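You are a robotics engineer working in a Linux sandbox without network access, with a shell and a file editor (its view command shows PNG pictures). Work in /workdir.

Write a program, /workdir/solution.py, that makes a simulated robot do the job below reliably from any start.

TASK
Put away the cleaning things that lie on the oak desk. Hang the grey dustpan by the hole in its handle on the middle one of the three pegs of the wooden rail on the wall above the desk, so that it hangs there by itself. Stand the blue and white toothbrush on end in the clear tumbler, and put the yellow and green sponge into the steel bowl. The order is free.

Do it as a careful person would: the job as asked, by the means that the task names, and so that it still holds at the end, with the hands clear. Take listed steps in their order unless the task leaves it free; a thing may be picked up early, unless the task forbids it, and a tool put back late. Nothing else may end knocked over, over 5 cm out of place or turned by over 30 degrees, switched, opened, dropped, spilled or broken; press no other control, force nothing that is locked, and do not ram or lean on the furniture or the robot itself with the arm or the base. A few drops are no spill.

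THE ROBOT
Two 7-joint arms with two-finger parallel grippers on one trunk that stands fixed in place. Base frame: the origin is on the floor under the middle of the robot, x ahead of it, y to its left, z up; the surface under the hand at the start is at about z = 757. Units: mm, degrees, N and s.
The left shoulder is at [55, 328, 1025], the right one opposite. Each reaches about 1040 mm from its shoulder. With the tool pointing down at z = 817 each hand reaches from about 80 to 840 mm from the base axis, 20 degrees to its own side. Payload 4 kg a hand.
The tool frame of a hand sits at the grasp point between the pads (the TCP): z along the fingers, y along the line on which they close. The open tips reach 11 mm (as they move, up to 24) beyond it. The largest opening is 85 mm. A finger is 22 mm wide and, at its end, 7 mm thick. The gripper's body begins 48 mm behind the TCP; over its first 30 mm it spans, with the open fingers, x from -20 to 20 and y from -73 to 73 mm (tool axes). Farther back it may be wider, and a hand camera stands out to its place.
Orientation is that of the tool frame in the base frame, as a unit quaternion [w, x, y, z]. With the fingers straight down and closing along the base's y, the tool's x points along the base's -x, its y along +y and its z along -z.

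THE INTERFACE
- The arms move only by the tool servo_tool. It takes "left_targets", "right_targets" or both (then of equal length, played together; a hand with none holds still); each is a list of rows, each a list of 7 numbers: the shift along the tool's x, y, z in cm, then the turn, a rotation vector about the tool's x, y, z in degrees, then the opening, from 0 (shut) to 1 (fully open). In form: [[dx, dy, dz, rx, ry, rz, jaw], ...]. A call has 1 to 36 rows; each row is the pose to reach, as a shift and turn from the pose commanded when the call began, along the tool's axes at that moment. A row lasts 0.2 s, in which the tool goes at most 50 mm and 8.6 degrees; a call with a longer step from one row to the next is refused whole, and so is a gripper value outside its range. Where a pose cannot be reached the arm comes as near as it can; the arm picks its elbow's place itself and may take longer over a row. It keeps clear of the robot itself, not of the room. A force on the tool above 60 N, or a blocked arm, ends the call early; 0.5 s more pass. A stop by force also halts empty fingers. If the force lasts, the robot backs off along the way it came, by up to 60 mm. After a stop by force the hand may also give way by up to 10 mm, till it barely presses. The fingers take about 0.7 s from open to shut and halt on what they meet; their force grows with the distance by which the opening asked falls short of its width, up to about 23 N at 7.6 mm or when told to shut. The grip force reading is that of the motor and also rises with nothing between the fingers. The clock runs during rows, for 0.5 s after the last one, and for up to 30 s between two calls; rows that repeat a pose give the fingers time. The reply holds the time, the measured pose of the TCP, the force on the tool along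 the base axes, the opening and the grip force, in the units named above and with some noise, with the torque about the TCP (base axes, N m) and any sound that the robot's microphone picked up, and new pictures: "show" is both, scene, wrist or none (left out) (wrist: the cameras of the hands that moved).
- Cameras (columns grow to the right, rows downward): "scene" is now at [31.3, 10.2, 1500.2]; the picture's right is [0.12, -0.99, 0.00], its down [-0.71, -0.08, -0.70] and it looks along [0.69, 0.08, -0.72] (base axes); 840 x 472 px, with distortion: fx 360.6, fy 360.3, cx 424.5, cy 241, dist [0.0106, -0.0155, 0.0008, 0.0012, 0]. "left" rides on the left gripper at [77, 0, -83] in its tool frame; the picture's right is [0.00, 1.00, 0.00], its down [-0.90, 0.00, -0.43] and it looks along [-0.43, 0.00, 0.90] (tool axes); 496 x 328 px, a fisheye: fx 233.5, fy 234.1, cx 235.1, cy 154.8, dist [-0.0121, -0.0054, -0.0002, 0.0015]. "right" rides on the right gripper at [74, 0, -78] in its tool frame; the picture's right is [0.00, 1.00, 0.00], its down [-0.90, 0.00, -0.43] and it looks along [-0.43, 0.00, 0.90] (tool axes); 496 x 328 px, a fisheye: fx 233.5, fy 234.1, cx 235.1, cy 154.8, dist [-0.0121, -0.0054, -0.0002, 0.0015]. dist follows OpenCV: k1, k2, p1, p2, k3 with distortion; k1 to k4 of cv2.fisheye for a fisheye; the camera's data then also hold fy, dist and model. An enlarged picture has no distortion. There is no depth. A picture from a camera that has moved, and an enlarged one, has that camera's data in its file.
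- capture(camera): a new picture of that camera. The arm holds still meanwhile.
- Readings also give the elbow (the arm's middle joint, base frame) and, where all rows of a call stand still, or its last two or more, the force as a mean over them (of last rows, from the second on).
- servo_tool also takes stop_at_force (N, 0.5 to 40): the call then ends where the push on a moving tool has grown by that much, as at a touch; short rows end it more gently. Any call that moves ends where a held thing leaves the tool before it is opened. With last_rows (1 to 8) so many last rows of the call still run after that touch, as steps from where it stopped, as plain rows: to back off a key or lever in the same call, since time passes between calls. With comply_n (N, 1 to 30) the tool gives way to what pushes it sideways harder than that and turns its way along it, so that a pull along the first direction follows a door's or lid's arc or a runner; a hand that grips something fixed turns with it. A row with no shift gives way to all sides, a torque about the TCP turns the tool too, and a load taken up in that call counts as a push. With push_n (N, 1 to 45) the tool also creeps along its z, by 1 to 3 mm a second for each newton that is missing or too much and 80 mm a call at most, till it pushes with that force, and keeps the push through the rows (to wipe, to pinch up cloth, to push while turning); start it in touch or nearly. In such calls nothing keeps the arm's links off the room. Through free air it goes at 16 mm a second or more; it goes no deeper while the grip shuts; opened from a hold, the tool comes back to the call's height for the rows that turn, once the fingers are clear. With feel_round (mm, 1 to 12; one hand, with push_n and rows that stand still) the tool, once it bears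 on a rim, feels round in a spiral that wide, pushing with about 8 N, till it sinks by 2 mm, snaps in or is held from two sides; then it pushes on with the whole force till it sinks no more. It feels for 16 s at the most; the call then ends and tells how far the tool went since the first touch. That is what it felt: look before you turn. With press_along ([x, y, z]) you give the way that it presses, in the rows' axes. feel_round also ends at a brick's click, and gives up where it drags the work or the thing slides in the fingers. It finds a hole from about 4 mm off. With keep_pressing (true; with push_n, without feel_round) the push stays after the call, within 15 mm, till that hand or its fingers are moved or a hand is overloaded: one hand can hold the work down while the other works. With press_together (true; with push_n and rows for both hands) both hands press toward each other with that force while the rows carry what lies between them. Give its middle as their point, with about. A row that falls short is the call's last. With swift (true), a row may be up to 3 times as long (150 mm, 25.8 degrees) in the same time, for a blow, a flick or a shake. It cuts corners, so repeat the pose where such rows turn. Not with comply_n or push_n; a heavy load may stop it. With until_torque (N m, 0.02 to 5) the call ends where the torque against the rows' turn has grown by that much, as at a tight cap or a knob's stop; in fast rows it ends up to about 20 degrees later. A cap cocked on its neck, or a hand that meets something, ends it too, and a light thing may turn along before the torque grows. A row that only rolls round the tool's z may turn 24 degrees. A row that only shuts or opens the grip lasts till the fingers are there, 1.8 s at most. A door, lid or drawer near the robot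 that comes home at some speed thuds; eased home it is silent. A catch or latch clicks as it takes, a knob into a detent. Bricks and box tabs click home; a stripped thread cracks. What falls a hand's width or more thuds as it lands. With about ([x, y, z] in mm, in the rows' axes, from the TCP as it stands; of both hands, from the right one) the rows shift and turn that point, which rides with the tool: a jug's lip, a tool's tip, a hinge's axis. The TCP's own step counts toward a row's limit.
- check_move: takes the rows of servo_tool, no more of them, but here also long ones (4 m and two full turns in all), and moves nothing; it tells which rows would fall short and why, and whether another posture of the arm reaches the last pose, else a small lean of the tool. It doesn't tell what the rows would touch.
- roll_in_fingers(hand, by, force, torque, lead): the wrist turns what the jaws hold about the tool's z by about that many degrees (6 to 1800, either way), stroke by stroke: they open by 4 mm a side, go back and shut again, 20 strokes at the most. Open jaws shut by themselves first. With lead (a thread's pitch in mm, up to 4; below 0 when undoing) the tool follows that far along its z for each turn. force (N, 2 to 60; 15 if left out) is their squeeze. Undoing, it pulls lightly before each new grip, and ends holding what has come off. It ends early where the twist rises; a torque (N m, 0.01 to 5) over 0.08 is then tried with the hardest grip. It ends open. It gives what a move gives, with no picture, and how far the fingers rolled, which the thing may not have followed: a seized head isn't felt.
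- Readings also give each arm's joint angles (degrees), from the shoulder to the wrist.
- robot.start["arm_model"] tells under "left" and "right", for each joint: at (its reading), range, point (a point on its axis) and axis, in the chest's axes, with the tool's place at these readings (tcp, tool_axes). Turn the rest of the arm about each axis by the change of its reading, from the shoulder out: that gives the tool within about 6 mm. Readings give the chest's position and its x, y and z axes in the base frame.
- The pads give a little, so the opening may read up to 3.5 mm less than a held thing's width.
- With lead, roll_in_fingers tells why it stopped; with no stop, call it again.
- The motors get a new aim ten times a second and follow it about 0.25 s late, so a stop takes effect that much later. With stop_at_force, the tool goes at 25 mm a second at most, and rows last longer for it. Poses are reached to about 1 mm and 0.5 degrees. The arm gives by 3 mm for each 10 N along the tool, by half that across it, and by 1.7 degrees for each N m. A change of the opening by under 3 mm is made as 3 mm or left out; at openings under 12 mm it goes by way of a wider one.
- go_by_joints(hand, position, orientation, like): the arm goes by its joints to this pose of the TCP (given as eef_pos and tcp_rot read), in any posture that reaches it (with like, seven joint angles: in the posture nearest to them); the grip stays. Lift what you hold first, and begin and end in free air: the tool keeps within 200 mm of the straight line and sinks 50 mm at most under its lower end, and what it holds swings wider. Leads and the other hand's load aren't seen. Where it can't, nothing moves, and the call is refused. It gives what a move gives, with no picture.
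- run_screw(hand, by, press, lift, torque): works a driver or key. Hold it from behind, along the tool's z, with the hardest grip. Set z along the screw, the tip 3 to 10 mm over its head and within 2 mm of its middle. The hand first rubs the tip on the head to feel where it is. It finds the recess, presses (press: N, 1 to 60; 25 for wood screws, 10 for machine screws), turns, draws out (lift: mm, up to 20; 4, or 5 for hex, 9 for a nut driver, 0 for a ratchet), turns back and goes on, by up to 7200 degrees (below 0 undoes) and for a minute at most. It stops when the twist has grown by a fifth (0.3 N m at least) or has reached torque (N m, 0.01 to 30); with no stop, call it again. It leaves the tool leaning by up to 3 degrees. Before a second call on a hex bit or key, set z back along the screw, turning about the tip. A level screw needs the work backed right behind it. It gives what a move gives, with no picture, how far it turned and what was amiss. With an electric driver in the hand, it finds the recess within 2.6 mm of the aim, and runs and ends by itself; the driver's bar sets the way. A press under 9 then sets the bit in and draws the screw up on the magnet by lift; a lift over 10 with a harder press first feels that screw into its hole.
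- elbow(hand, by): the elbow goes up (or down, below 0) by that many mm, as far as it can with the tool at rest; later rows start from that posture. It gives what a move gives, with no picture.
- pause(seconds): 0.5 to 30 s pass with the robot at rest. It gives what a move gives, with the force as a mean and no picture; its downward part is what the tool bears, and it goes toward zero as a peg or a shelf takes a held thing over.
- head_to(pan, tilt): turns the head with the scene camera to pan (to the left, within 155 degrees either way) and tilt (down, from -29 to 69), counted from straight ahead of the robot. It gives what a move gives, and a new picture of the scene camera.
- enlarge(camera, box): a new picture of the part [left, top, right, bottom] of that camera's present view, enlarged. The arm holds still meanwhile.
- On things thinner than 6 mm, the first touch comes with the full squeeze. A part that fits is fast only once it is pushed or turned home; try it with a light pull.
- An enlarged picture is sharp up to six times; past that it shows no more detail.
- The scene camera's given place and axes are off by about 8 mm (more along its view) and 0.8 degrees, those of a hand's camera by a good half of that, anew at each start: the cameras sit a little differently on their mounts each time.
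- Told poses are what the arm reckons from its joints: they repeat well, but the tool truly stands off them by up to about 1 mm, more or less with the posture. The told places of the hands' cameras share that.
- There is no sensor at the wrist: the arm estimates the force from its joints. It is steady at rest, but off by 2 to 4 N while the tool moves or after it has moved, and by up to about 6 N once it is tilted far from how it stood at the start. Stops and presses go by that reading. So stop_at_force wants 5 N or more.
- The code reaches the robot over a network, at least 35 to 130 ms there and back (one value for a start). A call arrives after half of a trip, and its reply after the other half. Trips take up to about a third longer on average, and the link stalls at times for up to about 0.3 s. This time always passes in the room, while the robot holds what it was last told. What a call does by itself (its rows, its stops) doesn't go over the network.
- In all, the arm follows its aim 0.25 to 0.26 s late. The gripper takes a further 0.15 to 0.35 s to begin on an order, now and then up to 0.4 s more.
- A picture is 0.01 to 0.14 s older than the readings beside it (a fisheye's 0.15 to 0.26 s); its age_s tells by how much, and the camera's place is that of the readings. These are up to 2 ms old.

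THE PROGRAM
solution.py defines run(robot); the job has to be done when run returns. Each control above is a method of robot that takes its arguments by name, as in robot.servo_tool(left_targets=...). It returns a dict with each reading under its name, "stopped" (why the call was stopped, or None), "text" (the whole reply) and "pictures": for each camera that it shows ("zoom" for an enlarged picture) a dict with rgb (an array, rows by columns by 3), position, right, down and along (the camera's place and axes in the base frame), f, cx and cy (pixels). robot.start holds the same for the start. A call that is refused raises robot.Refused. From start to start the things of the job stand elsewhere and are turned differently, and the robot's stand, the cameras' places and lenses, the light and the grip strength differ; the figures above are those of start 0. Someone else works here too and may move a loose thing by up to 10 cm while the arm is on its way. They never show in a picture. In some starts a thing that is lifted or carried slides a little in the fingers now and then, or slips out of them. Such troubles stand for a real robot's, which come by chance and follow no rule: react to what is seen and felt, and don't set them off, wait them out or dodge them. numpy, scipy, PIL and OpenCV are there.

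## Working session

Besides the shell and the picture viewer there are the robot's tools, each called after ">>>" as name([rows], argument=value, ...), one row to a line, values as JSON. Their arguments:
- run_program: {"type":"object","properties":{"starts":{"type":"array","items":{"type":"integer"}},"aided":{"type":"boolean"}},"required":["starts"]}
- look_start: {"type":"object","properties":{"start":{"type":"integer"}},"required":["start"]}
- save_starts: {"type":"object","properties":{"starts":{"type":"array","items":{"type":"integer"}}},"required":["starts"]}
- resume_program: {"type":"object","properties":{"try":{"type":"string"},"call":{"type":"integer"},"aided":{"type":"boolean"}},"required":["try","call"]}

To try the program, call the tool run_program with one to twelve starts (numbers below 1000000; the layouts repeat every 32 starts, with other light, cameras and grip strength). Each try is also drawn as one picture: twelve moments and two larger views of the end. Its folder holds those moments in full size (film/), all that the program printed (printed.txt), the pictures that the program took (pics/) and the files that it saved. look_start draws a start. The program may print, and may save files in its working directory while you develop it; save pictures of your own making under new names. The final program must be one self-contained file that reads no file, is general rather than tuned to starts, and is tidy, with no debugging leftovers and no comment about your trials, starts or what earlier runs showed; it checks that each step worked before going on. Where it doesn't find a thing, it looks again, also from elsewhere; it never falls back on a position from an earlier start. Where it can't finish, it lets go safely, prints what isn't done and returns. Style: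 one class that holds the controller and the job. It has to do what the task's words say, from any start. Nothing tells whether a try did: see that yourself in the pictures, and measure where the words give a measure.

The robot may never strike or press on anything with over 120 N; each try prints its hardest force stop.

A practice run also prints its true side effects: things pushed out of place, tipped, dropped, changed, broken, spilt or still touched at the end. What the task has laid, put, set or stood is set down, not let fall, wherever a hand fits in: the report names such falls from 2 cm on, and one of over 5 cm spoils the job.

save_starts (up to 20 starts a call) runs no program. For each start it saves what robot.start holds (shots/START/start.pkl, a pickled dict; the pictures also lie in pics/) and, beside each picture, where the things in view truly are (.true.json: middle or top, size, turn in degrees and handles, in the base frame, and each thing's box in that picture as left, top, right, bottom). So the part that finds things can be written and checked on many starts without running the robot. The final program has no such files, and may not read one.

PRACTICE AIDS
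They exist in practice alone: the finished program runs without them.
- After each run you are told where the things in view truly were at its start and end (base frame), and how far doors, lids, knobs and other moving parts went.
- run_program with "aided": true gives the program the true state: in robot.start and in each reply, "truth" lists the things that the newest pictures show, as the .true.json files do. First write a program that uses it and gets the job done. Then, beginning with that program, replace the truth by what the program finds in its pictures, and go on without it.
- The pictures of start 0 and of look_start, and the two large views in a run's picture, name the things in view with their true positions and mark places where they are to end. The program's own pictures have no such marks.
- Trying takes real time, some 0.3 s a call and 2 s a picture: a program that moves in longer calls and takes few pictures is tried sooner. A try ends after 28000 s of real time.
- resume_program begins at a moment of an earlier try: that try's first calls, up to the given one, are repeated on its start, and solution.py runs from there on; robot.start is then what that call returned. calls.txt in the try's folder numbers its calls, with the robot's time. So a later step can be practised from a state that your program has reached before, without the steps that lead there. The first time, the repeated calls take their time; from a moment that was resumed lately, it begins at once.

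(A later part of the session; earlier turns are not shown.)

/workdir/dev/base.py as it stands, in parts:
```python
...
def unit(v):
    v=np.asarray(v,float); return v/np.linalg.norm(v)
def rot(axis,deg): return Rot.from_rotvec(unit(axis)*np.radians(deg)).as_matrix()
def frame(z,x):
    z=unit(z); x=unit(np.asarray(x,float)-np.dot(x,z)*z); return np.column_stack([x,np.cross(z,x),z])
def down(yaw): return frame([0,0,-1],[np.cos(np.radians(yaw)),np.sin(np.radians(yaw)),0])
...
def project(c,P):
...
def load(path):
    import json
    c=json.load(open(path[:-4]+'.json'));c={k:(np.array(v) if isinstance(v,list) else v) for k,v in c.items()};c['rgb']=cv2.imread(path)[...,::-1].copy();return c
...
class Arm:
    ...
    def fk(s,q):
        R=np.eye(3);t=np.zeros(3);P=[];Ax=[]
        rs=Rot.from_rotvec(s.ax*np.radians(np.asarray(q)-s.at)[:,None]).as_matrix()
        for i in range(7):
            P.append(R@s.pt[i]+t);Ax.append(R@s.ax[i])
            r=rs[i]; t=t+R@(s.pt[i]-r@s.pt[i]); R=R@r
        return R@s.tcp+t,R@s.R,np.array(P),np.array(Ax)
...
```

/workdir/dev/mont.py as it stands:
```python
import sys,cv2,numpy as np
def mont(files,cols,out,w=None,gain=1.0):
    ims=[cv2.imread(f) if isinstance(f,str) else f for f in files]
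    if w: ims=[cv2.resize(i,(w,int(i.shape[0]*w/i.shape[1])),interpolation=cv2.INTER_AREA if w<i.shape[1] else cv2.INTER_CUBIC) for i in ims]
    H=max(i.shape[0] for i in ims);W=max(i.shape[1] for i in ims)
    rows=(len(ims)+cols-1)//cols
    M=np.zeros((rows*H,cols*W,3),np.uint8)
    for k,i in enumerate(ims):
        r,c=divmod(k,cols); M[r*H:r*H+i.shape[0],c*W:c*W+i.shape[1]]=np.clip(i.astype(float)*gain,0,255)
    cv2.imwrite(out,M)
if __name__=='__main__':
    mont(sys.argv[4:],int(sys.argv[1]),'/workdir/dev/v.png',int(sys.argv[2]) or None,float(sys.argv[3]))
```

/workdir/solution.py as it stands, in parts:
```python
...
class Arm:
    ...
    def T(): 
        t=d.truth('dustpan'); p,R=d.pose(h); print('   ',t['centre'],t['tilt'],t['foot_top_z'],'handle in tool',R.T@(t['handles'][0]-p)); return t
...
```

View /workdir/dev/v.png

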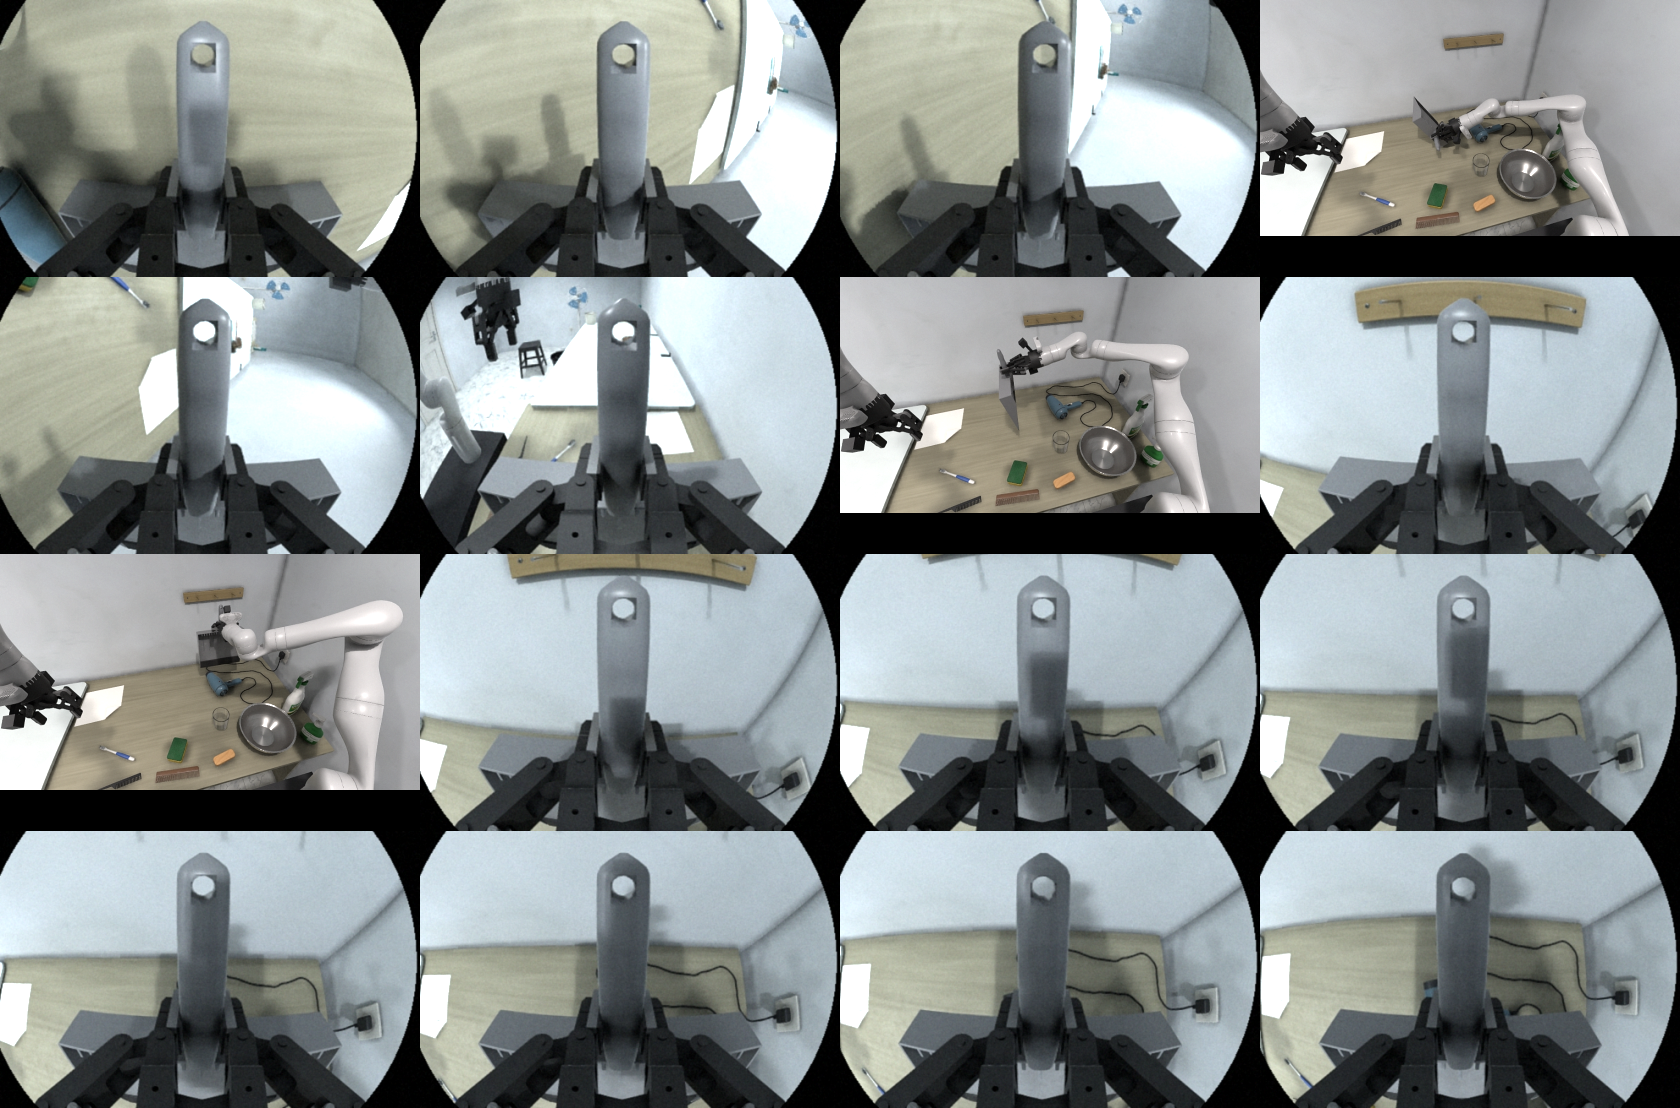

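```bash
cd /workdir; grep -a -o "stopped in row.*" runs/007_start7/printed.txt; ls -l --time-style=full-iso runs/007_start7/solution.py runs/007_start7/film.png | cut -c30-
cat > dev/aik.py <<'E'
import sys; sys.path.insert(0,'/workdir/dev')
from base import *
SH={'left':np.array([60,329,1025.]),'right':np.array([60,-329,1025.])}
SG={'left':np.array([-1,1,1,1,1,1,1]),'right':np.array([1,1,-1,1,-1,1,-1])}
L1,L2,L3=420.8,314.4,309.5
def Rz(a): return rot([0,0,1],a)
def Ry(a): return rot([0,1,0],a)
def aik(h,p,R,sw=0,flip=False):
    W=p-L3*R[:,2]-SH[h]; d=np.linalg.norm(W)
    if d>L1+L2: return None
    u=W/d; up=unit(np.array([0,0,1])-u[2]*u); a=(L1**2-L2**2+d*d)/(2*d)
    E=a*u+np.sqrt(L1**2-a*a)*(rot(u,sw)@up)
    q1=np.degrees(np.arctan2(E[1],E[0])); q2=np.degrees(np.arccos(E[2]/L1))
    if abs(q1)>110: q1-=np.sign(q1)*180; q2=-q2
    M=Rz(q1)@Ry(q2); f=M.T@(W-E); q3=np.degrees(np.arctan2(f[1],f[0])); q4=np.degrees(np.arccos(f[2]/L2))
    N=(M@Rz(q3)@Ry(q4)).T@R@Rz(180); s=-1 if flip else 1
    q=np.array([q1,q2,q3,q4,np.degrees(np.arctan2(s*N[1,2],s*N[0,2])),s*np.degrees(np.arccos(N[2,2])),np.degrees(np.arctan2(s*N[2,1],-s*N[2,0]))])
    return q*SG[h]
def afk(h,q):
    q=q*SG[h]; M=Rz(q[0])@Ry(q[1]); E=SH[h]+L1*M[:,2]; M=M@Rz(q[2])@Ry(q[3]); W=E+L2*M[:,2]; M=M@Rz(q[4])@Ry(q[5])@Rz(q[6]+180)
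    return W+L3*M[:,2],M,E,W
if __name__=='__main__':
    st=pickle.load(open('/workdir/shots/0/start.pkl','rb')); A=Arm(st,'right')
    for G in ([560,100],[470,230]):
      for sw in (0,20,-20):
        print('G',G,'sw',sw)
        for f in (0,20,40,55,70):
            p=np.array([*G,757+122*np.sin(np.radians(f))+48*np.cos(np.radians(f))]);R=rot([1,0,0],f)@down(180)
            q=aik('right',p,R,sw); t,Q,_,_=A.fk(q); print(' ',f,q,t-p,afk('right',q)[2])
    for p,z in (([560,100,1120],[0,1,-.36]),([600,50,1130],[1,1,-.5]),([700,-50,1140],[1,.5,-.5]),([780,-150,1150],[1,0,-.12]),([925,-150,1143],[1,0,-.12]),([975,-200,1143],[1,0,-.12]),([925,-250,1143],[1,0,-.12]),([925,-100,1143],[1,0,-.12])):
        print(p,z,[aik('right',np.array(p),frame(z,[0,0,1]),0,fl) for fl in (0,1)])
E
python3 dev/aik.py
```

```text
stopped in row 15 (right hand): the arm was blocked (upper arm on something outside); the commanded pose is now the measured one
412 1970-01-01 00:00:00.000000000 +0000 runs/007_start7/film.png
496 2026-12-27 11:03:10.317487860 +0000 runs/007_start7/solution.py
G [560, 100] sw 0
  0 [ 40.6  60.7   0.   51.1  -0.   68.2 139.4] [-0.8 -0.1 -0. ] [ 338.4  -90.1 1231.1]
  20 [ 32.9  50.4  -0.   70.  -21.8  50.6 159.7] [-0.6 -0.   0. ] [ 332.1 -153.1 1293.5]
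  40 [  24.7   47.2    0.    82.6  -54.5   45.8 -166.6] [-0.3  0.   0.1] [ 340.7 -199.9 1310.7]
  55 [  19.3   49.7    0.    88.6  -77.    52.5 -142.2] [-0.1  0.   0.1] [ 362.9 -222.7 1297. ]
  70 [  15.4   56.2   -0.    91.3  -91.7   65.  -124.9] [ 0.  -0.   0.1] [ 397.1 -235.9 1259. ]
G [560, 100] sw 20
  0 [ 32.4  62.1 -22.5  51.1  21.1  70.  129. ] [-2.1 -2.2  4.3] [ 373.9 -129.5 1221.9]
  20 [ 20.7  52.5 -25.1  70.    4.4  48.6 142.8] [-3.1 -2.3  4.3] [ 372.1 -210.9 1281.3]
  40 [ 10.2  49.8 -26.3  82.6 -28.1  35.8 176.2] [-3.5 -1.8  4.4] [ 376.3 -272.2 1296.6]
  55 [   4.5   52.4  -25.5   88.6  -58.8   37.8 -150.6] [-3.1 -1.5  4.5] [ 392.1 -302.7 1282. ]
  70 [   1.4   58.7  -23.6   91.3  -79.    48.9 -126.4] [-2.3 -1.1  4.5] [ 419.4 -320.  1243.7]
G [560, 100] sw -20
  0 [ 48.8  62.1  22.5  51.1 -21.1  70.  149.7] [ 1.3  0.9 -4.4] [ 304.9  -49.1 1221.9]
  20 [ 45.   52.5  25.1  70.  -44.9  57.8 173.2] [ 2.4  1.4 -4.3] [ 295.9  -92.9 1281.3]
  40 [  39.2   49.8   26.3   82.6  -72.9   59.2 -158.3] [ 3.1  1.2 -4.2] [ 308.9 -125.7 1296.6]
  55 [  34.1   52.4   25.5   88.6  -90.3   68.2 -140.2] [ 3.1  0.8 -4.3] [ 335.7 -142.  1282. ]
  70 [  29.5   58.7   23.6   91.3 -102.9   81.  -127. ] [ 2.6  0.3 -4.3] [ 373.  -152.2 1243.7]
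G [470, 230] sw 0
  0 [ 53.7  67.1   0.   36.5  -0.   76.4 126.3] [-1.  -0.4 -0. ] [ 289.3  -16.4 1188.6]
  20 [ 47.9  52.4  -0.   65.5 -17.9  48.4 142.5] [-0.9 -0.2  0. ] [ 283.6  -81.9 1281.9]
  40 [  41.3   46.7    0.    83.7  -57.5   34.9 -176.7] [-0.6 -0.1  0.1] [ 290.3 -126.8 1313.3]
  55 [  36.7   48.1    0.    92.8  -91.6   41.1 -140.3] [-0.4 -0.2  0.1] [ 311.1 -141.9 1306.1]
  70 [  33.2   54.2    0.    97.6 -110.4   57.  -118.1] [-0.3 -0.2  0.1] [ 345.7 -142.1 1271. ]
G [470, 230] sw 20
  0 [ 48.1  68.1 -21.4  36.5  20.3  77.6 119.1] [-1.5 -2.2  4.3] [ 320.9  -38.5 1181.9]
  20 [ 36.7  54.3 -24.5  65.5   9.1  47.4 125.9] [-2.6 -2.9  4.3] [ 334.2 -124.8 1270.4]
  40 [ 26.5  49.3 -26.5  83.7 -24.3  24.8 160.2] [-3.2 -2.9  4.4] [ 345.7 -186.5 1299.1]
  55 [  21.    50.9  -26.1   92.8  -77.7   24.8 -143.1] [-3.  -2.5  4.5] [ 364.7 -211.9 1290.6]
  70 [  18.2   56.9  -24.1   97.6 -104.2   40.8 -111.5] [-2.3 -2.   4.4] [ 394.9 -219.2 1254.9]
G [470, 230] sw -20
  0 [ 59.4  68.1  21.4  36.5 -20.3  77.6 133.5] [ 0.6  0.6 -4.4] [ 258.8    7.1 1181.9]
  20 [ 59.1  54.3  24.5  65.5 -42.2  54.6 156.1] [ 1.6  1.7 -4.3] [ 235.8  -35.8 1270.4]
  40 [  56.1   49.3   26.5   83.7  -77.2   48.9 -168. ] [ 2.4  2.  -4.2] [ 238.2  -64.1 1299.1]
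  55 [  52.4   50.9   26.1   92.8 -101.5   57.3 -142.7] [ 2.6  1.7 -4.3] [ 259.3  -70.5 1290.6]
  70 [  48.2   56.9   24.1   97.6 -117.7   72.5 -125.7] [ 2.2  1.1 -4.3] [ 294.8  -66.2 1254.9]
[560, 100, 1120] [0, 1, -0.36] [array([ 15.4,  34.8,   0. ,  82.8, -78.5,  67.8, 112.7]), array([ 15.4,  34.8,   0. ,  82.8, 101.5, -67.8, -67.3])]
[600, 50, 1130] [1, 1, -0.5] [array([  27.4,   17.6,   -0. ,  110.2, -135.2,   23.9,  143.8]), array([ 27.4,  17.6,  -0. , 110.2,  44.8, -23.9, -36.2])]
[700, -50, 1140] [1, 0.5, -0.5] [array([  21.5,   19.8,   -0. ,   99.7, -138.7,    7. ,  141. ]), array([ 21.5,  19.8,  -0. ,  99.7,  41.3,  -7. , -39. ])]
[780, -150, 1150] [1, 0, -0.12] [array([  23.4,   29.9,   -0. ,  100.3,  141.5,   39.4, -151.4]), array([ 23.4,  29.9,  -0. , 100.3, -38.5, -39.4,  28.6])]
[925, -150, 1143] [1, 0, -0.12] [array([  17.8,   46. ,    0. ,   69.9,  135.2,   25.5, -140.3]), array([ 17.8,  46. ,   0. ,  69.9, -44.8, -25.5,  39.7])]
[975, -200, 1143] [1, 0, -0.12] [array([  12. ,   51. ,   -0. ,   59.6,  138. ,   17.9, -140.9]), array([ 12. ,  51. ,  -0. ,  59.6, -42. , -17.9,  39.1])]
[925, -250, 1143] [1, 0, -0.12] [array([   8.1,   43.2,    0. ,   75.7,  159.4,   23.3, -161.9]), array([  8.1,  43.2,   0. ,  75.7, -20.6, -23.3,  18.1])]
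[925, -100, 1143] [1, 0, -0.12] [array([  22.3,   48.3,   -0. ,   65.1,  124.1,   27.1, -130.1]), array([ 22.3,  48.3,  -0. ,  65.1, -55.9, -27.1,  49.9])]
```

```bash
cd /workdir; python3 - <<'E'
import sys; sys.path.insert(0,'dev')
from base import *
from mont import mont
ims=[]
for f in ['runs/005_start0/pics/004_right.png','shots/1/pics/000_left.png','shots/2/pics/000_left.png','shots/3/pics/000_left.png','shots/9/pics/000_right.png','shots/12/pics/000_left.png']:
    c=load(f); im=cv2.resize(c['rgb'][170:328,60:420,::-1],None,fx=2.4,fy=2.4,interpolation=cv2.INTER_CUBIC)
    im=(255*(im/255.)**0.6).astype(np.uint8)
    o=np.array([77,0,-83.]) if 'left' in f else np.array([74,0,-78.])
    t=dict(c,position=o,right=np.array([0,1,0.]),down=np.array([-.9026,0,-.4305]),along=np.array([-.4305,0,.9026]))
    for P in [(x,y*s,11) for x in(-11,11) for y in(42.6,49.6) for s in(-1,1)]:
        u=(project(t,P)-[60,170]+.5)*2.4; cv2.circle(im,tuple(u.astype(int)),2,(0,0,255),-1)
    ims.append(im)
mont(ims,2,'dev/v.png')
E
```

```text
(no output)
```

View /workdir/dev/v.png

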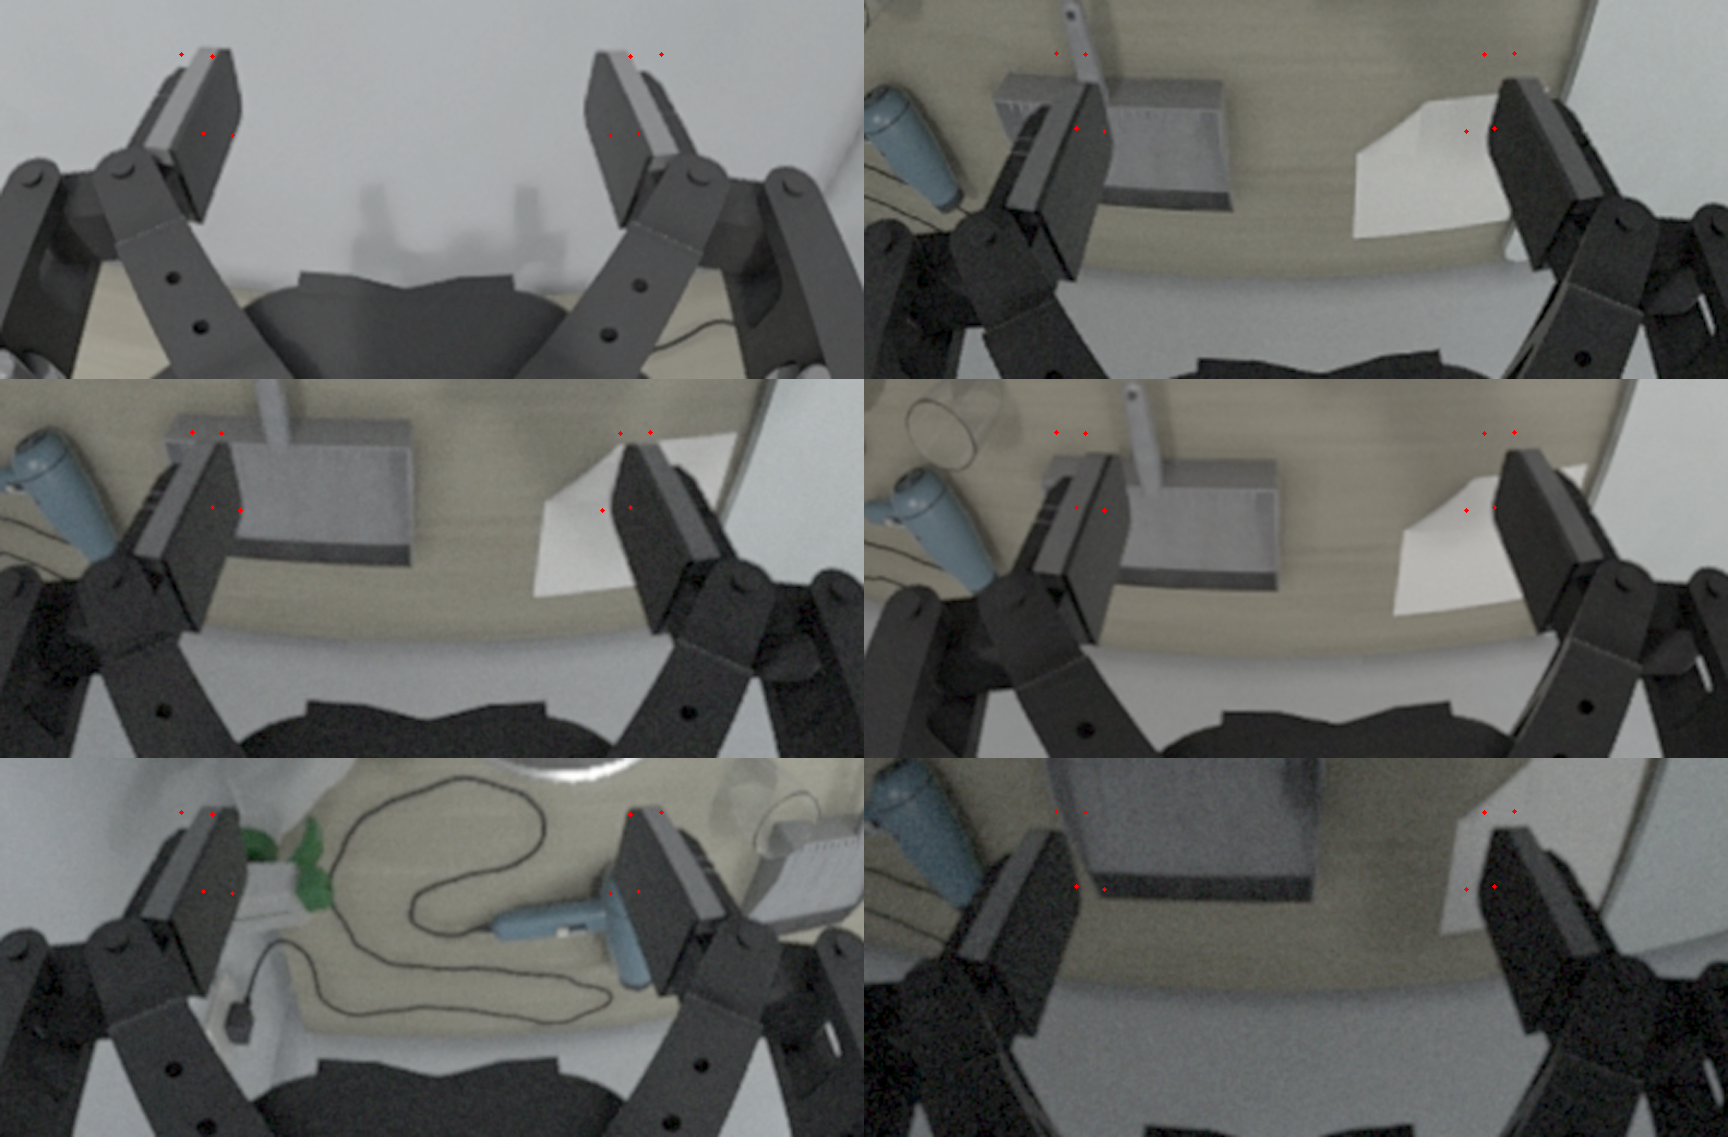

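```bash
cd /workdir; mkdir -p src; cat > src/10_head.py <<'E'
"""Put the sponge into the bowl, stand the toothbrush in the tumbler and hang up the dustpan.

Lengths are mm and angles degrees, in the base frame. A pose is (position, rotation matrix).
A thing on the desk is (xy, heading).
"""
import cv2
import numpy as np
from scipy import ndimage, optimize
from scipy.spatial.transform import Rotation

X, Y, Z = np.eye(3)
DESK = 757.0

# The arms: shoulders, lengths of upper arm, forearm and hand, and the sense of each joint.
SHOULDER = {"left": np.array([60.0, 329.0, 1025.0]), "right": np.array([60.0, -329.0, 1025.0])}
UPPER_ARM, FOREARM, HAND = 420.8, 314.4, 309.5
SENSE = {"left": np.array([-1, 1, 1, 1, 1, 1, 1]), "right": np.array([1, 1, -1, 1, -1, 1, -1])}
REST = {"left": np.array([400.0, 470.0, 1130.0]), "right": np.array([400.0, -310.0, 1130.0])}
FULL_OPENING = 85.0

# The things. The dustpan is measured from its hole, the toothbrush from the end of its handle.
SPONGE_SIZE = np.array([90.0, 60.0, 32.0])
BOWL_RADIUS, BOWL_HEIGHT, BOWL_FLOOR = 120.0, 100.0, 6.0
TUMBLER_RADIUS, TUMBLER_HEIGHT, TUMBLER_FLOOR = 39.0, 92.0, 10.0
BRUSH_LENGTH, BRUSH_BLUE, BRUSH_AXIS = 190.0, (22.0, 92.0), 5.0
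PAN_TIP, PAN_BACK, PAN_LIP, PAN_HALF, PAN_HEIGHT = -14.5, 108.0, 328.5, 122.5, 64.0
HANDLE_AXIS, HANDLE_WIDTH, HOLE_WIDTH = 49.0, 21.5, 9.0
RAIL_LENGTH, RAIL_HEIGHT, RAIL_DEPTH = 320.0, 45.0, 16.0
PEG_LENGTH, PEG_WIDTH, PEG_RISE = 68.0, 3.6, 7.0


def unit(vector):
    return np.asarray(vector, float) / np.linalg.norm(vector)


def turn(axis, degrees):
    return Rotation.from_rotvec(unit(axis) * np.radians(degrees)).as_matrix()


def towards(heading):
    return np.array([np.cos(np.radians(heading)), np.sin(np.radians(heading)), 0.0])


def heading_of(vector):
    return np.degrees(np.arctan2(vector[1], vector[0]))


def wrap(degrees, period=360.0):
    return (degrees + period / 2) % period - period / 2


def aim(fingers, camera_side):
    """The tool's rotation with its z along `fingers` and its x toward `camera_side`."""
    z = unit(fingers)
    x = unit(camera_side - np.dot(camera_side, z) * z)
    return np.column_stack([x, np.cross(z, x), z])


def above_desk(xy, height):
    return np.array([xy[0], xy[1], DESK + height])


def raised(pose, by):
    return pose[0] + by * Z, pose[1]


def tip_reach(opening):
    """How far the finger tips stand beyond the TCP at this opening."""
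    return 24.0 - 13.0 * (max(opening - 10.0, 0.0) / 75.0) ** 2


class Tidier:
    """The controller and the job. A step that goes wrong raises RuntimeError and is begun anew."""

    def __init__(self, robot):
        self.robot = robot
        self.state = dict(robot.start)
        self.limits = np.array(robot.start["arm_model"]["left"]["range"], float)
        self.opening = {hand: FULL_OPENING for hand in SHOULDER}
        self.mount_error = {"left": np.zeros(3), "right": np.zeros(3), "scene": np.zeros(3)}
        self.things = {}
        self.clutter = None
        self.peg = None
        self.wall = 900.0
        self.done = set()

E
cat > src/20_motion.py <<'E'
    # ------------------------------------------------------------------ moving the arms

    def call(self, control, **arguments):
        try:
            reply = getattr(self.robot, control)(**arguments)
        except self.robot.Refused as refusal:
            raise RuntimeError(f"{control} was refused: {refusal}") from refusal
        self.state.update(reply)
        return reply

    def pose(self, hand):
        w, x, y, z = self.state[hand + "_tcp_rot"]
        return np.array(self.state[hand + "_eef_pos"], float), Rotation.from_quat([x, y, z, w]).as_matrix()

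    def joints(self, hand):
        return np.array(self.state[hand + "_joint angles"], float)

    def width(self, hand):
        return self.state[hand + "_width"]

    def set_jaws(self, hand, opening):
        self.opening[hand] = opening
        self.call("servo_tool", **{hand + "_targets": [[0, 0, 0, 0, 0, 0, opening / FULL_OPENING]]})

    def glide(self, hand, *poses, step=25.0, spin=5.0, touch=None):
        """Go straight through the poses, easing in and out. With `touch` (N): True if it met something."""
        keys = [self.pose(hand), *poses]
        turns = [Rotation.from_matrix(a[1].T @ b[1]).as_rotvec() for a, b in zip(keys, keys[1:])]
        lengths = [max(np.linalg.norm(b[0] - a[0]) / step, np.degrees(np.linalg.norm(t)) / spin, 1e-6)
                   for a, b, t in zip(keys, keys[1:], turns)]
        pace = np.ones(int(np.ceil(sum(lengths))) + 2)
        pace[[0, -1]] = 0.5
        marks = np.interp(np.cumsum(pace) / pace.sum(), np.cumsum([0, *lengths]) / sum(lengths), range(len(keys)))
        path = []
        for mark in marks:
            i = min(int(mark), len(turns) - 1)
            path.append((keys[i][0] + (mark - i) * (keys[i + 1][0] - keys[i][0]),
                         keys[i][1] @ Rotation.from_rotvec((mark - i) * turns[i]).as_matrix()))
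        guard = {} if touch is None else {"stop_at_force": touch}
        for first in range(0, len(path), 36):
            here, axes = self.pose(hand)
            rows = [[*(axes.T @ (p - here) / 10), *Rotation.from_matrix(axes.T @ r).as_rotvec(degrees=True),
                     self.opening[hand] / FULL_OPENING] for p, r in path[first:first + 36]]
            stopped = self.call("servo_tool", **{hand + "_targets": np.round(rows, 4).tolist()}, **guard)["stopped"]
            if stopped and touch is not None and "blocked" not in stopped:
                return True
            if stopped:
                raise RuntimeError(stopped)
        if np.linalg.norm(self.pose(hand)[0] - poses[-1][0]) > 8:
            raise RuntimeError(f"the {hand} hand fell short of its aim")
        return False

    def swing(self, hand, joints, pose=None):
        """Go by the joints, in pieces short enough that each keeps close to a straight line."""
        start = self.joints(hand)
        track = np.array([self.forward(hand, q)[0][0] for q in np.linspace(start, joints, 11)])
        bulge = np.linalg.norm(track - np.linspace(track[0], track[-1], 11), axis=1).max()
        if bulge > 150 or track[:, 2].min() < min(track[0, 2], track[-1, 2]) - 30:
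            self.swing(hand, (start + joints) / 2)
            self.swing(hand, joints, pose)
            return
        position, axes = pose or self.forward(hand, joints)[0]
        x, y, z, w = Rotation.from_matrix(axes).as_quat().tolist()
        reply = self.call("go_by_joints", hand=hand, position=position.tolist(), orientation=[w, x, y, z],
                          like=joints.tolist())
        if reply["stopped"]:
            raise RuntimeError(reply["stopped"])

    def travel(self, hand, pose, joints):
        """Bring the empty hand to a pose by the shortest of a few ways that keeps clear of everything."""
        start = self.joints(hand)
        ways = [[start, joints]]
        for lift in (80, 160, 260):
            up_from, up_to = self.lifted(hand, start, lift), self.lifted(hand, joints, lift)
            ways += [[start, up_from, joints], [start, up_to, joints], [start, up_from, up_to, joints]]
        for tuck in (start, joints, (start + joints) / 2):
            ways.append([start, self.lifted(hand, start, 160), np.r_[tuck[0], 5, 0, 100, tuck[4:]],
                         self.lifted(hand, joints, 160), joints])
        needed = min(40.0, *(self.room_at(hand, q) - 3 for q in (start, joints)))
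        for way in ways:
            legs = [np.linspace(a, b, int(np.abs(b - a).max() / 5) + 2) for a, b in zip(way, way[1:])]
            if all(self.room_at(hand, q) >= needed for leg in legs for q in leg):
                for stop in way[1:-1]:
                    self.swing(hand, stop)
                self.swing(hand, joints, pose)
                return
        raise RuntimeError(f"no clear way for the {hand} hand")

    def rest(self, hand):
        """Take the hand up and to its own side, out of the view and out of the other's way."""
        position, axes = self.pose(hand)
        if np.linalg.norm(position - REST[hand]) < 10 and axes[2, 2] < -0.99 and self.joints(hand)[1] > -10:
            return
        plans = [self.plan(hand, [(REST[hand], aim(-Z, towards(h)))]) for h in (-150, -90, -30, 30, 90, 150)]
        joints = min((p for p in plans if p), key=lambda p: p[0])[1][0]
        self.travel(hand, self.forward(hand, joints)[0], joints)

    # ------------------------------------------------------------------ kinematics and clearance

    @staticmethod
    def forward(hand, joints):
        """The tool's pose, the elbow and the wrist at these joint angles."""
        q = joints * SENSE[hand]
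        upper, fore, tool = Rotation.from_euler(
            "ZYZ", [[q[0], q[1], q[2]], [0, q[3], q[4]], [0, q[5], q[6] + 180]], degrees=True).as_matrix()
        elbow = SHOULDER[hand] + UPPER_ARM * upper[:, 2]
        wrist = elbow + FOREARM * (upper @ fore)[:, 2]
        axes = upper @ fore @ tool
        return (wrist + HAND * axes[:, 2], axes), elbow, wrist

    @staticmethod
    def solve(hand, pose, swivel, flipped):
        """Joint angles for a pose, the elbow `swivel` degrees off its highest place; None out of reach."""
        wrist = pose[0] - HAND * pose[1][:, 2] - SHOULDER[hand]
        span = np.linalg.norm(wrist)
        if not 260 < span < UPPER_ARM + FOREARM - 5:
            return None
        line = wrist / span
        along = (UPPER_ARM ** 2 - FOREARM ** 2 + span ** 2) / (2 * span)
        elbow = along * line + np.sqrt(UPPER_ARM ** 2 - along ** 2) * turn(line, swivel) @ unit(Z - line[2] * line)
        pan, pitch = heading_of(elbow), np.degrees(np.arccos(elbow[2] / UPPER_ARM))
        if np.dot(elbow[:2], wrist[:2]) < 0:
            pan, pitch = wrap(pan + 180), -pitch
        upper = turn(Z, pan) @ turn(Y, pitch)
        fore = upper.T @ (wrist - elbow) / FOREARM
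        twist, bend = heading_of(fore), np.degrees(np.arccos(fore[2]))
        rest = (upper @ turn(Z, twist) @ turn(Y, bend)).T @ pose[1] @ turn(Z, 180)
        sign = -1 if flipped else 1
        return SENSE[hand] * np.array([
            pan, pitch, twist, bend, heading_of(sign * rest[:, 2]),
            sign * np.degrees(np.arccos(np.clip(rest[2, 2], -1, 1))), heading_of(sign * rest[2] * [-1, 1, 0])])

    def plan(self, hand, poses, flips=(False, True)):
        """(cost, joint angles) of the best posture that carries through all the poses, or None."""
        plans = []
        outward = np.sign(SHOULDER[hand][1])
        for flipped in flips:
            for swivel in (0, -15, 15, -28, 28):
                track = [self.solve(hand, pose, swivel, flipped) for pose in poses]
                if any(q is None for q in track):
                    return None
                track = np.array(track)
                margin = np.minimum(track - self.limits[:, 0], self.limits[:, 1] - track).min()
                if margin < 6 or np.abs(np.diff(track, axis=0)).max(initial=0) > 120:
                    continue
                arms = [self.forward(hand, q)[1:] for q in track]
                if any(outward * e[1] > max(outward * w[1], abs(SHOULDER[hand][1])) + 50 for e, w in arms):
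                    continue
                change = np.abs(track[0] - self.joints(hand))
                plans.append((change.max() + change[5] + 2 * abs(swivel) + 4 * max(0, 20 - margin), track))
        return min(plans, key=lambda p: p[0], default=None)

    def lifted(self, hand, joints, by):
        """The like posture with the tool as much as `by` higher, as far as the arm reaches."""
        pose = self.forward(hand, joints)[0]
        for lift in np.arange(by, 0, -20):
            options = [self.solve(hand, raised(pose, lift), swivel, joints[5] < 0) for swivel in range(-30, 31, 10)]
            options = [q for q in options if q is not None and (q > self.limits[:, 0] + 3).all()
                       and (q < self.limits[:, 1] - 3).all() and np.abs(q - joints).max() < 70]
            if options:
                return min(options, key=lambda q: np.linalg.norm(q - joints))
        return joints

    @staticmethod
    def hand_points(opening):
        """Points on the outside of the fingers, gripper, hand camera and wrist, in the tool frame."""
        half, tip = opening / 2, tip_reach(opening)
        knuckle = 63 + 10 * opening / FULL_OPENING
        slabs = [(11, half, half + 8, tip), (11, half, half + 10, tip - 18), (11, half, half + 20, tip - 37),
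                 (20, half / 2, half + 30, -35), (20, 20, knuckle, -50), (20, 20, knuckle, -78)]
        points = [(x, side * y, z) for width, inner, outer, z in slabs for side in (-1, 1)
                  for x in (-width, 0, width) for y in (inner, (inner + outer) / 2, outer)]
        points += [towards(h) * (42 if z > -140 else 50) + z * Z
                   for z in range(-80, -361, -35) for h in range(0, 360, 30)]
        points += [(x, y, z) for x in (55, 75, 97) for y in (-18, 18) for z in (-66, -102)]
        points += [(x, y, z) for x in (60, 95) for y in (-48, 0, 48) for z in (-140, -178)]
        return np.array(points, float)

    def obstacles(self, skip=()):
        """The known things as upright prisms: (middle, heading, half sizes, corner radius, height)."""
        shapes = {
            "sponge": [(0, SPONGE_SIZE[:2] / 2, 0, SPONGE_SIZE[2])],
            "bowl": [(0, (0, 0), BOWL_RADIUS, BOWL_HEIGHT)],
            "tumbler": [(0, (0, 0), TUMBLER_RADIUS + 1, TUMBLER_HEIGHT)],
            "standing brush": [(45, (45, 0), 22, 180)],
            "dustpan": [((PAN_BACK + PAN_LIP) / 2, ((PAN_LIP - PAN_BACK) / 2, PAN_HALF), 0, PAN_HEIGHT),
                        (PAN_BACK / 2, (PAN_BACK / 2, 0), HANDLE_WIDTH / 2 + 2, PAN_HEIGHT)]}
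        return [(xy + ahead * towards(heading)[:2], heading, half, radius, height)
                for name, (xy, heading) in self.things.items() if name not in skip
                for ahead, half, radius, height in shapes.get(name, [])]

    def room(self, points, skip=()):
        """The least distance from the points to the known things and to the wall ahead."""
        least = self.wall - points[:, 0].max()
        for middle, heading, half, radius, height in self.obstacles(skip):
            local = np.abs((points[:, :2] - middle) @ turn(Z, heading)[:2, :2]) - half
            beside = np.linalg.norm(np.maximum(local, 0), axis=1) + np.minimum(local.max(axis=1), 0) - radius
            over = points[:, 2] - DESK - height
            least = min(least, np.where((beside > 0) & (over > 0), np.hypot(beside, over),
                                        np.maximum(beside, over)).min())
        return least

    def hand_room(self, poses, opening, skip=()):
        shape = self.hand_points(opening)
        return self.room(np.vstack([position + shape @ axes.T for position, axes in poses]), skip)

    def room_at(self, hand, joints):
        """Clearance in passing: also from low clutter, and from tall things and the wall at the desk's right end."""
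        (position, axes), elbow, wrist = self.forward(hand, joints)
        points = position + self.hand_points(self.opening[hand]) @ axes.T
        over_corner = np.maximum(points[:, 1] + 300, points[:, 2] - DESK - 290).min()
        side_wall = min(points[:, 1].min(), elbow[1] - 50, wrist[1] - 50) + 500
        return min(self.room(points), points[:, 2].min() - DESK - 60, over_corner, side_wall)

E
cat > dev/t3.py <<'E'
def run(robot):
    j=Tidier(robot)
    np.set_printoptions(precision=1,suppress=True,linewidth=170)
    def T(n):
        for t in j.state['truth']:
            if t['name']==n: return t
    def say(h,tag=''):
        p,R=j.pose(h); print(tag,'t',j.state['time_s'],p,'q',np.round(j.joints(h)),'w',j.width(h),j.state[h+'_grasp_force'],'F',j.state[h+'_wrist_force'],j.state['stopped'])
    cap=lambda c: j.call('capture',camera=c)
    j.rest('right'); say('right'); j.rest('left'); say('left'); cap('scene')
    h='left'
    for rep in range(2):
        t=T('toothbrush'); b=towards(t['yaw']); c=np.array(t['centre'])
        g=(above_desk(c+b*20,26),aim(-Z,b)); hov=raised(g,60)
        pl=j.plan(h,[hov,g]); print(pl)
        j.travel(h,hov,pl[1][0]); say(h,'hover'); v=cap(h)
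        if rep==0:
            j.call('enlarge',camera=h,box=[90,180,180,270]); j.call('enlarge',camera=h,box=[290,180,380,270])
        j.set_jaws(h,30); cap(h)
    print(j.glide(h,raised(g,-8),touch=8)); say(h,'touch'); cap(h)
    j.glide(h,raised(j.pose(h),4)); say(h,'up'); j.set_jaws(h,0); say(h,'grip'); cap(h); print(T('toothbrush'))
    j.glide(h,raised(g,200)); say(h,'lift'); cap(h); print(T('toothbrush'))
    cap('scene'); tu=np.array(T('tumbler')['centre'])
    R=aim([0,-np.cos(.3),-np.sin(.3)],Z); foot=np.array([-115,0,21.])
    def at(f): return (f-R@foot,R)
    top=at(above_desk(tu+[0,0,0],115)); bot=at(above_desk(tu+[0,12,0],0))
    pl=j.plan(h,[top,bot]); print(pl)
    j.swing(h,pl[1][0],top); say(h,'over'); cap(h); cap('scene'); print(T('toothbrush'))
    j.glide(h,at(above_desk(tu+[0,0,0],80)))
    print(j.glide(h,bot,touch=5)); say(h,'bottom'); cap(h); cap('scene'); print(T('toothbrush'))
    j.set_jaws(h,35); cap(h); print(T('toothbrush'))
    p,R=j.pose(h); j.glide(h,(p-60*R[:,2]+20*Z,R)); cap(h); j.rest(h); cap('scene'); print(T('toothbrush'))
    h='right'
    for rep in range(2):
        t=T('sponge'); c=np.array(t['centre']); k=np.array(t['corners'])[:,:2]; e=max((k[1]-k[0],k[2]-k[1]),key=np.linalg.norm)
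        opts=[]
        for a in (0,180):
            g=(above_desk(c,24),aim(-Z,towards(heading_of(e)+a))); pl=j.plan(h,[raised(g,70),g])
            if pl: opts.append((pl[0],g,pl[1]))
        _,g,q=min(opts,key=lambda o:o[0]); j.travel(h,raised(g,70),q[0]); say(h,'hover'); cap(h)
    print(j.glide(h,g,touch=8)); say(h,'down'); cap(h)
    for w in (55,50,45): j.set_jaws(h,w); say(h,'grip')
    cap(h); j.glide(h,raised(g,140)); say(h,'lift'); cap(h); print(T('sponge'))
    cap('scene'); bo=np.array(T('steel mixing bowl')['centre']); o=(above_desk(bo,164),g[1])
    j.glide(h,o); say(h,'bowl'); cap(h)
    print(j.glide(h,raised(o,-145),touch=6)); say(h,'down'); cap(h); print(T('sponge'))
    j.set_jaws(h,75); j.glide(h,o); cap(h); print(T('sponge')); j.rest(h); cap('scene')
E
cat src/10_head.py src/20_motion.py dev/t3.py > solution.py
```

```text
(no output)
```

>>> run_program(starts=[2], aided=true)

```text
start 2: the program crashed; ended at 22 s after 19 calls; force stops 0; side effects: old toothbrush was dropped, not set down; picture: runs/008_start2/film.png
truly, at the start (base frame, mm): dustpan middle [642.0, 200.0, 789.0], turned 0.0 degrees; middle peg top [932.0, -150.0, 1226.0], turned -90.0 degrees; toothbrush middle [384.0, 370.0, 765.0], turned -106.0 degrees; tumbler middle [397.0, -41.0, 803.0], turned -75.0 degrees; sponge middle [392.0, 125.0, 773.0]; steel mixing bowl middle [350.0, -230.0, 807.0], turned -90.0 degrees; surface spray bottle trigger middle [437.0, -401.0, 982.0], turned to -0.0 degrees (shut 0.0, open 20.0); surface spray bottle middle [450.0, -435.0, 892.0], turned -70.0 degrees; soap dispenser pump middle [299.0, -425.0, 915.0], slid to -0.0 (shut 0.0, open 13.0); tail comb middle [295.0, 430.0, 759.0], turned -82.0 degrees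; hair dryer plug middle [750.0, -538.0, 897.0], turned -180.0 degrees; soap dispenser middle [290.0, -430.0, 825.0], turned -150.0 degrees; comb middle [280.0, 180.0, 759.0], turned -96.0 degrees
truly, at the end (base frame, mm): dustpan middle [642.0, 200.0, 789.0], turned 0.0 degrees; middle peg top [932.0, -150.0, 1226.0], turned -90.0 degrees; toothbrush middle [415.0, 366.0, 768.0], turned -96.0 degrees; tumbler middle [397.0, -41.0, 803.0], turned -75.0 degrees; sponge middle [392.0, 125.0, 773.0]; steel mixing bowl middle [350.0, -230.0, 807.0], turned -90.0 degrees; surface spray bottle trigger middle [437.0, -401.0, 982.0], turned to -0.0 degrees (shut 0.0, open 20.0); tail comb middle [295.0, 430.0, 759.0], turned -82.0 degrees; soap dispenser pump middle [299.0, -425.0, 915.0], slid to -0.0 (shut 0.0, open 13.0); comb middle [280.0, 180.0, 759.0], turned -96.0 degrees; surface spray bottle middle [450.0, -435.0, 892.0], turned -70.0 degrees; soap dispenser middle [290.0, -430.0, 825.0], turned -150.0 degrees; nail brush middle [290.0, -20.0, 774.0], turned -78.0 degrees
truly, parts that move: surface spray bottle trigger turns from 0 (shut) to 20 (open) degrees: -0 at the start, -0 to -0 on the way, -0 at the end; soap dispenser pump slides from 0 (shut) to 13 (open) mm: -0 at the start, -0 to -0 on the way, -0 at the end
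 t 2.2 [ 399.8 -309.9 1130.1] q [  68.    5.   72.   89.   -5.   89. -146.] w 85.1 0.0 F [1.3, -0.7, 0.4] None
 t 5.4 [ 400.   469.8 1130. ] q [-68.  14. -60.  82.  13.  91.  99.] w 85.1 0.0 F [-1.4, -1.0, -1.1] None
(np.float64(141.76279913910594), array([[ -3.9,  21. ,   0. , 126.6,  -0. ,  32.4, 109.9],
       [ -3.9,  30.3,  -0. , 129.8,   0. ,  19.9, 109.9]]))
hover t 9.3 [378.2 350.8 843.2] q [ -4.  21.  -1. 127.   1.  32. 109.] w 85.1 0.0 F [-2.7, 0.0, 0.8] None
(np.float64(20.12453074670092), array([[ -3.9,  21. ,   0. , 126.6,  -0. ,  32.4, 109.9],
       [ -3.9,  30.3,  -0. , 129.8,   0. ,  19.9, 109.9]]))
hover t 12.1 [378.2 350.7 843.1] q [ -4.  21.  -1. 127.   1.  32. 109.] w 29.9 0.0 F [-2.6, 0.1, 0.8] None
True
touch t 16.8 [378.4 350.5 779.8] q [ -4.  31.  -1. 130.   2.  19. 108.] w 29.9 0.1 F [-1.2, -0.5, 2.2] stopped in row 5 (left hand): the force on the tool changed by as much as was asked; the commanded pose now lies on the row's line, as far along as the tool got
up t 18.1 [378.6 350.7 783.7] q [ -5.  30.  -1. 130.   2.  20. 108.] w 29.9 0.0 F [-1.8, -1.0, -0.8] None
grip t 19.6 [378.5 350.8 783.6] q [ -6.  30.  -2. 130.   2.  20. 109.] w 10.8 44.9 F [-1.1, -1.1, -1.5] None
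{'name': 'toothbrush', 'centre': [384.0, 370.0, 766.0], 'size': [190.0, 15.0, 17.0], 'yaw': -105.0, 'tilt': 2, 'foot_top_z': [757.0, 774.0], 'handles': [[394.0, 406.0, 761.0]]}
Traceback (most recent call last):
  File "solution.py", line 322, in run
    j.glide(h,raised(g,200)); say(h,'lift'); cap(h); print(T('toothbrush'))
    ~~~~~~~^^^^^^^^^^^^^^^^^
  File "solution.py", line 134, in glide
    raise RuntimeError(stopped)
RuntimeError: stopped in row 10 (left hand): the held thing left the tool; the commanded pose is now the measured one
```

```bash
cd /workdir; R=$(ls -d runs/* | tail -1); cat $R/printed.txt | cut -c1-220 | head -30; python3 dev/mont.py 5 380 1.3 $(ls $R/pics/*.png | tail -n +4)
```

```text
 t 2.2 [ 399.8 -309.9 1130.1] q [  68.    5.   72.   89.   -5.   89. -146.] w 85.1 0.0 F [1.3, -0.7, 0.4] None
 t 5.4 [ 400.   469.8 1130. ] q [-68.  14. -60.  82.  13.  91.  99.] w 85.1 0.0 F [-1.4, -1.0, -1.1] None
(np.float64(141.76279913910594), array([[ -3.9,  21. ,   0. , 126.6,  -0. ,  32.4, 109.9],
       [ -3.9,  30.3,  -0. , 129.8,   0. ,  19.9, 109.9]]))
hover t 9.3 [378.2 350.8 843.2] q [ -4.  21.  -1. 127.   1.  32. 109.] w 85.1 0.0 F [-2.7, 0.0, 0.8] None
(np.float64(20.12453074670092), array([[ -3.9,  21. ,   0. , 126.6,  -0. ,  32.4, 109.9],
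       [ -3.9,  30.3,  -0. , 129.8,   0. ,  19.9, 109.9]]))
hover t 12.1 [378.2 350.7 843.1] q [ -4.  21.  -1. 127.   1.  32. 109.] w 29.9 0.0 F [-2.6, 0.1, 0.8] None
True
touch t 16.8 [378.4 350.5 779.8] q [ -4.  31.  -1. 130.   2.  19. 108.] w 29.9 0.1 F [-1.2, -0.5, 2.2] stopped in row 5 (left hand): the force on the tool changed by as much as was asked; the commanded pose now lies on t
up t 18.1 [378.6 350.7 783.7] q [ -5.  30.  -1. 130.   2.  20. 108.] w 29.9 0.0 F [-1.8, -1.0, -0.8] None
grip t 19.6 [378.5 350.8 783.6] q [ -6.  30.  -2. 130.   2.  20. 109.] w 10.8 44.9 F [-1.1, -1.1, -1.5] None
{'name': 'toothbrush', 'centre': [384.0, 370.0, 766.0], 'size': [190.0, 15.0, 17.0], 'yaw': -105.0, 'tilt': 2, 'foot_top_z': [757.0, 774.0], 'handles': [[394.0, 406.0, 761.0]]}
Traceback (most recent call last):
  File "solution.py", line 322, in run
    j.glide(h,raised(g,200)); say(h,'lift'); cap(h); print(T('toothbrush'))
    ~~~~~~~^^^^^^^^^^^^^^^^^
  File "solution.py", line 134, in glide
    raise RuntimeError(stopped)
RuntimeError: stopped in row 10 (left hand): the held thing left the tool; the commanded pose is now the measured one
```

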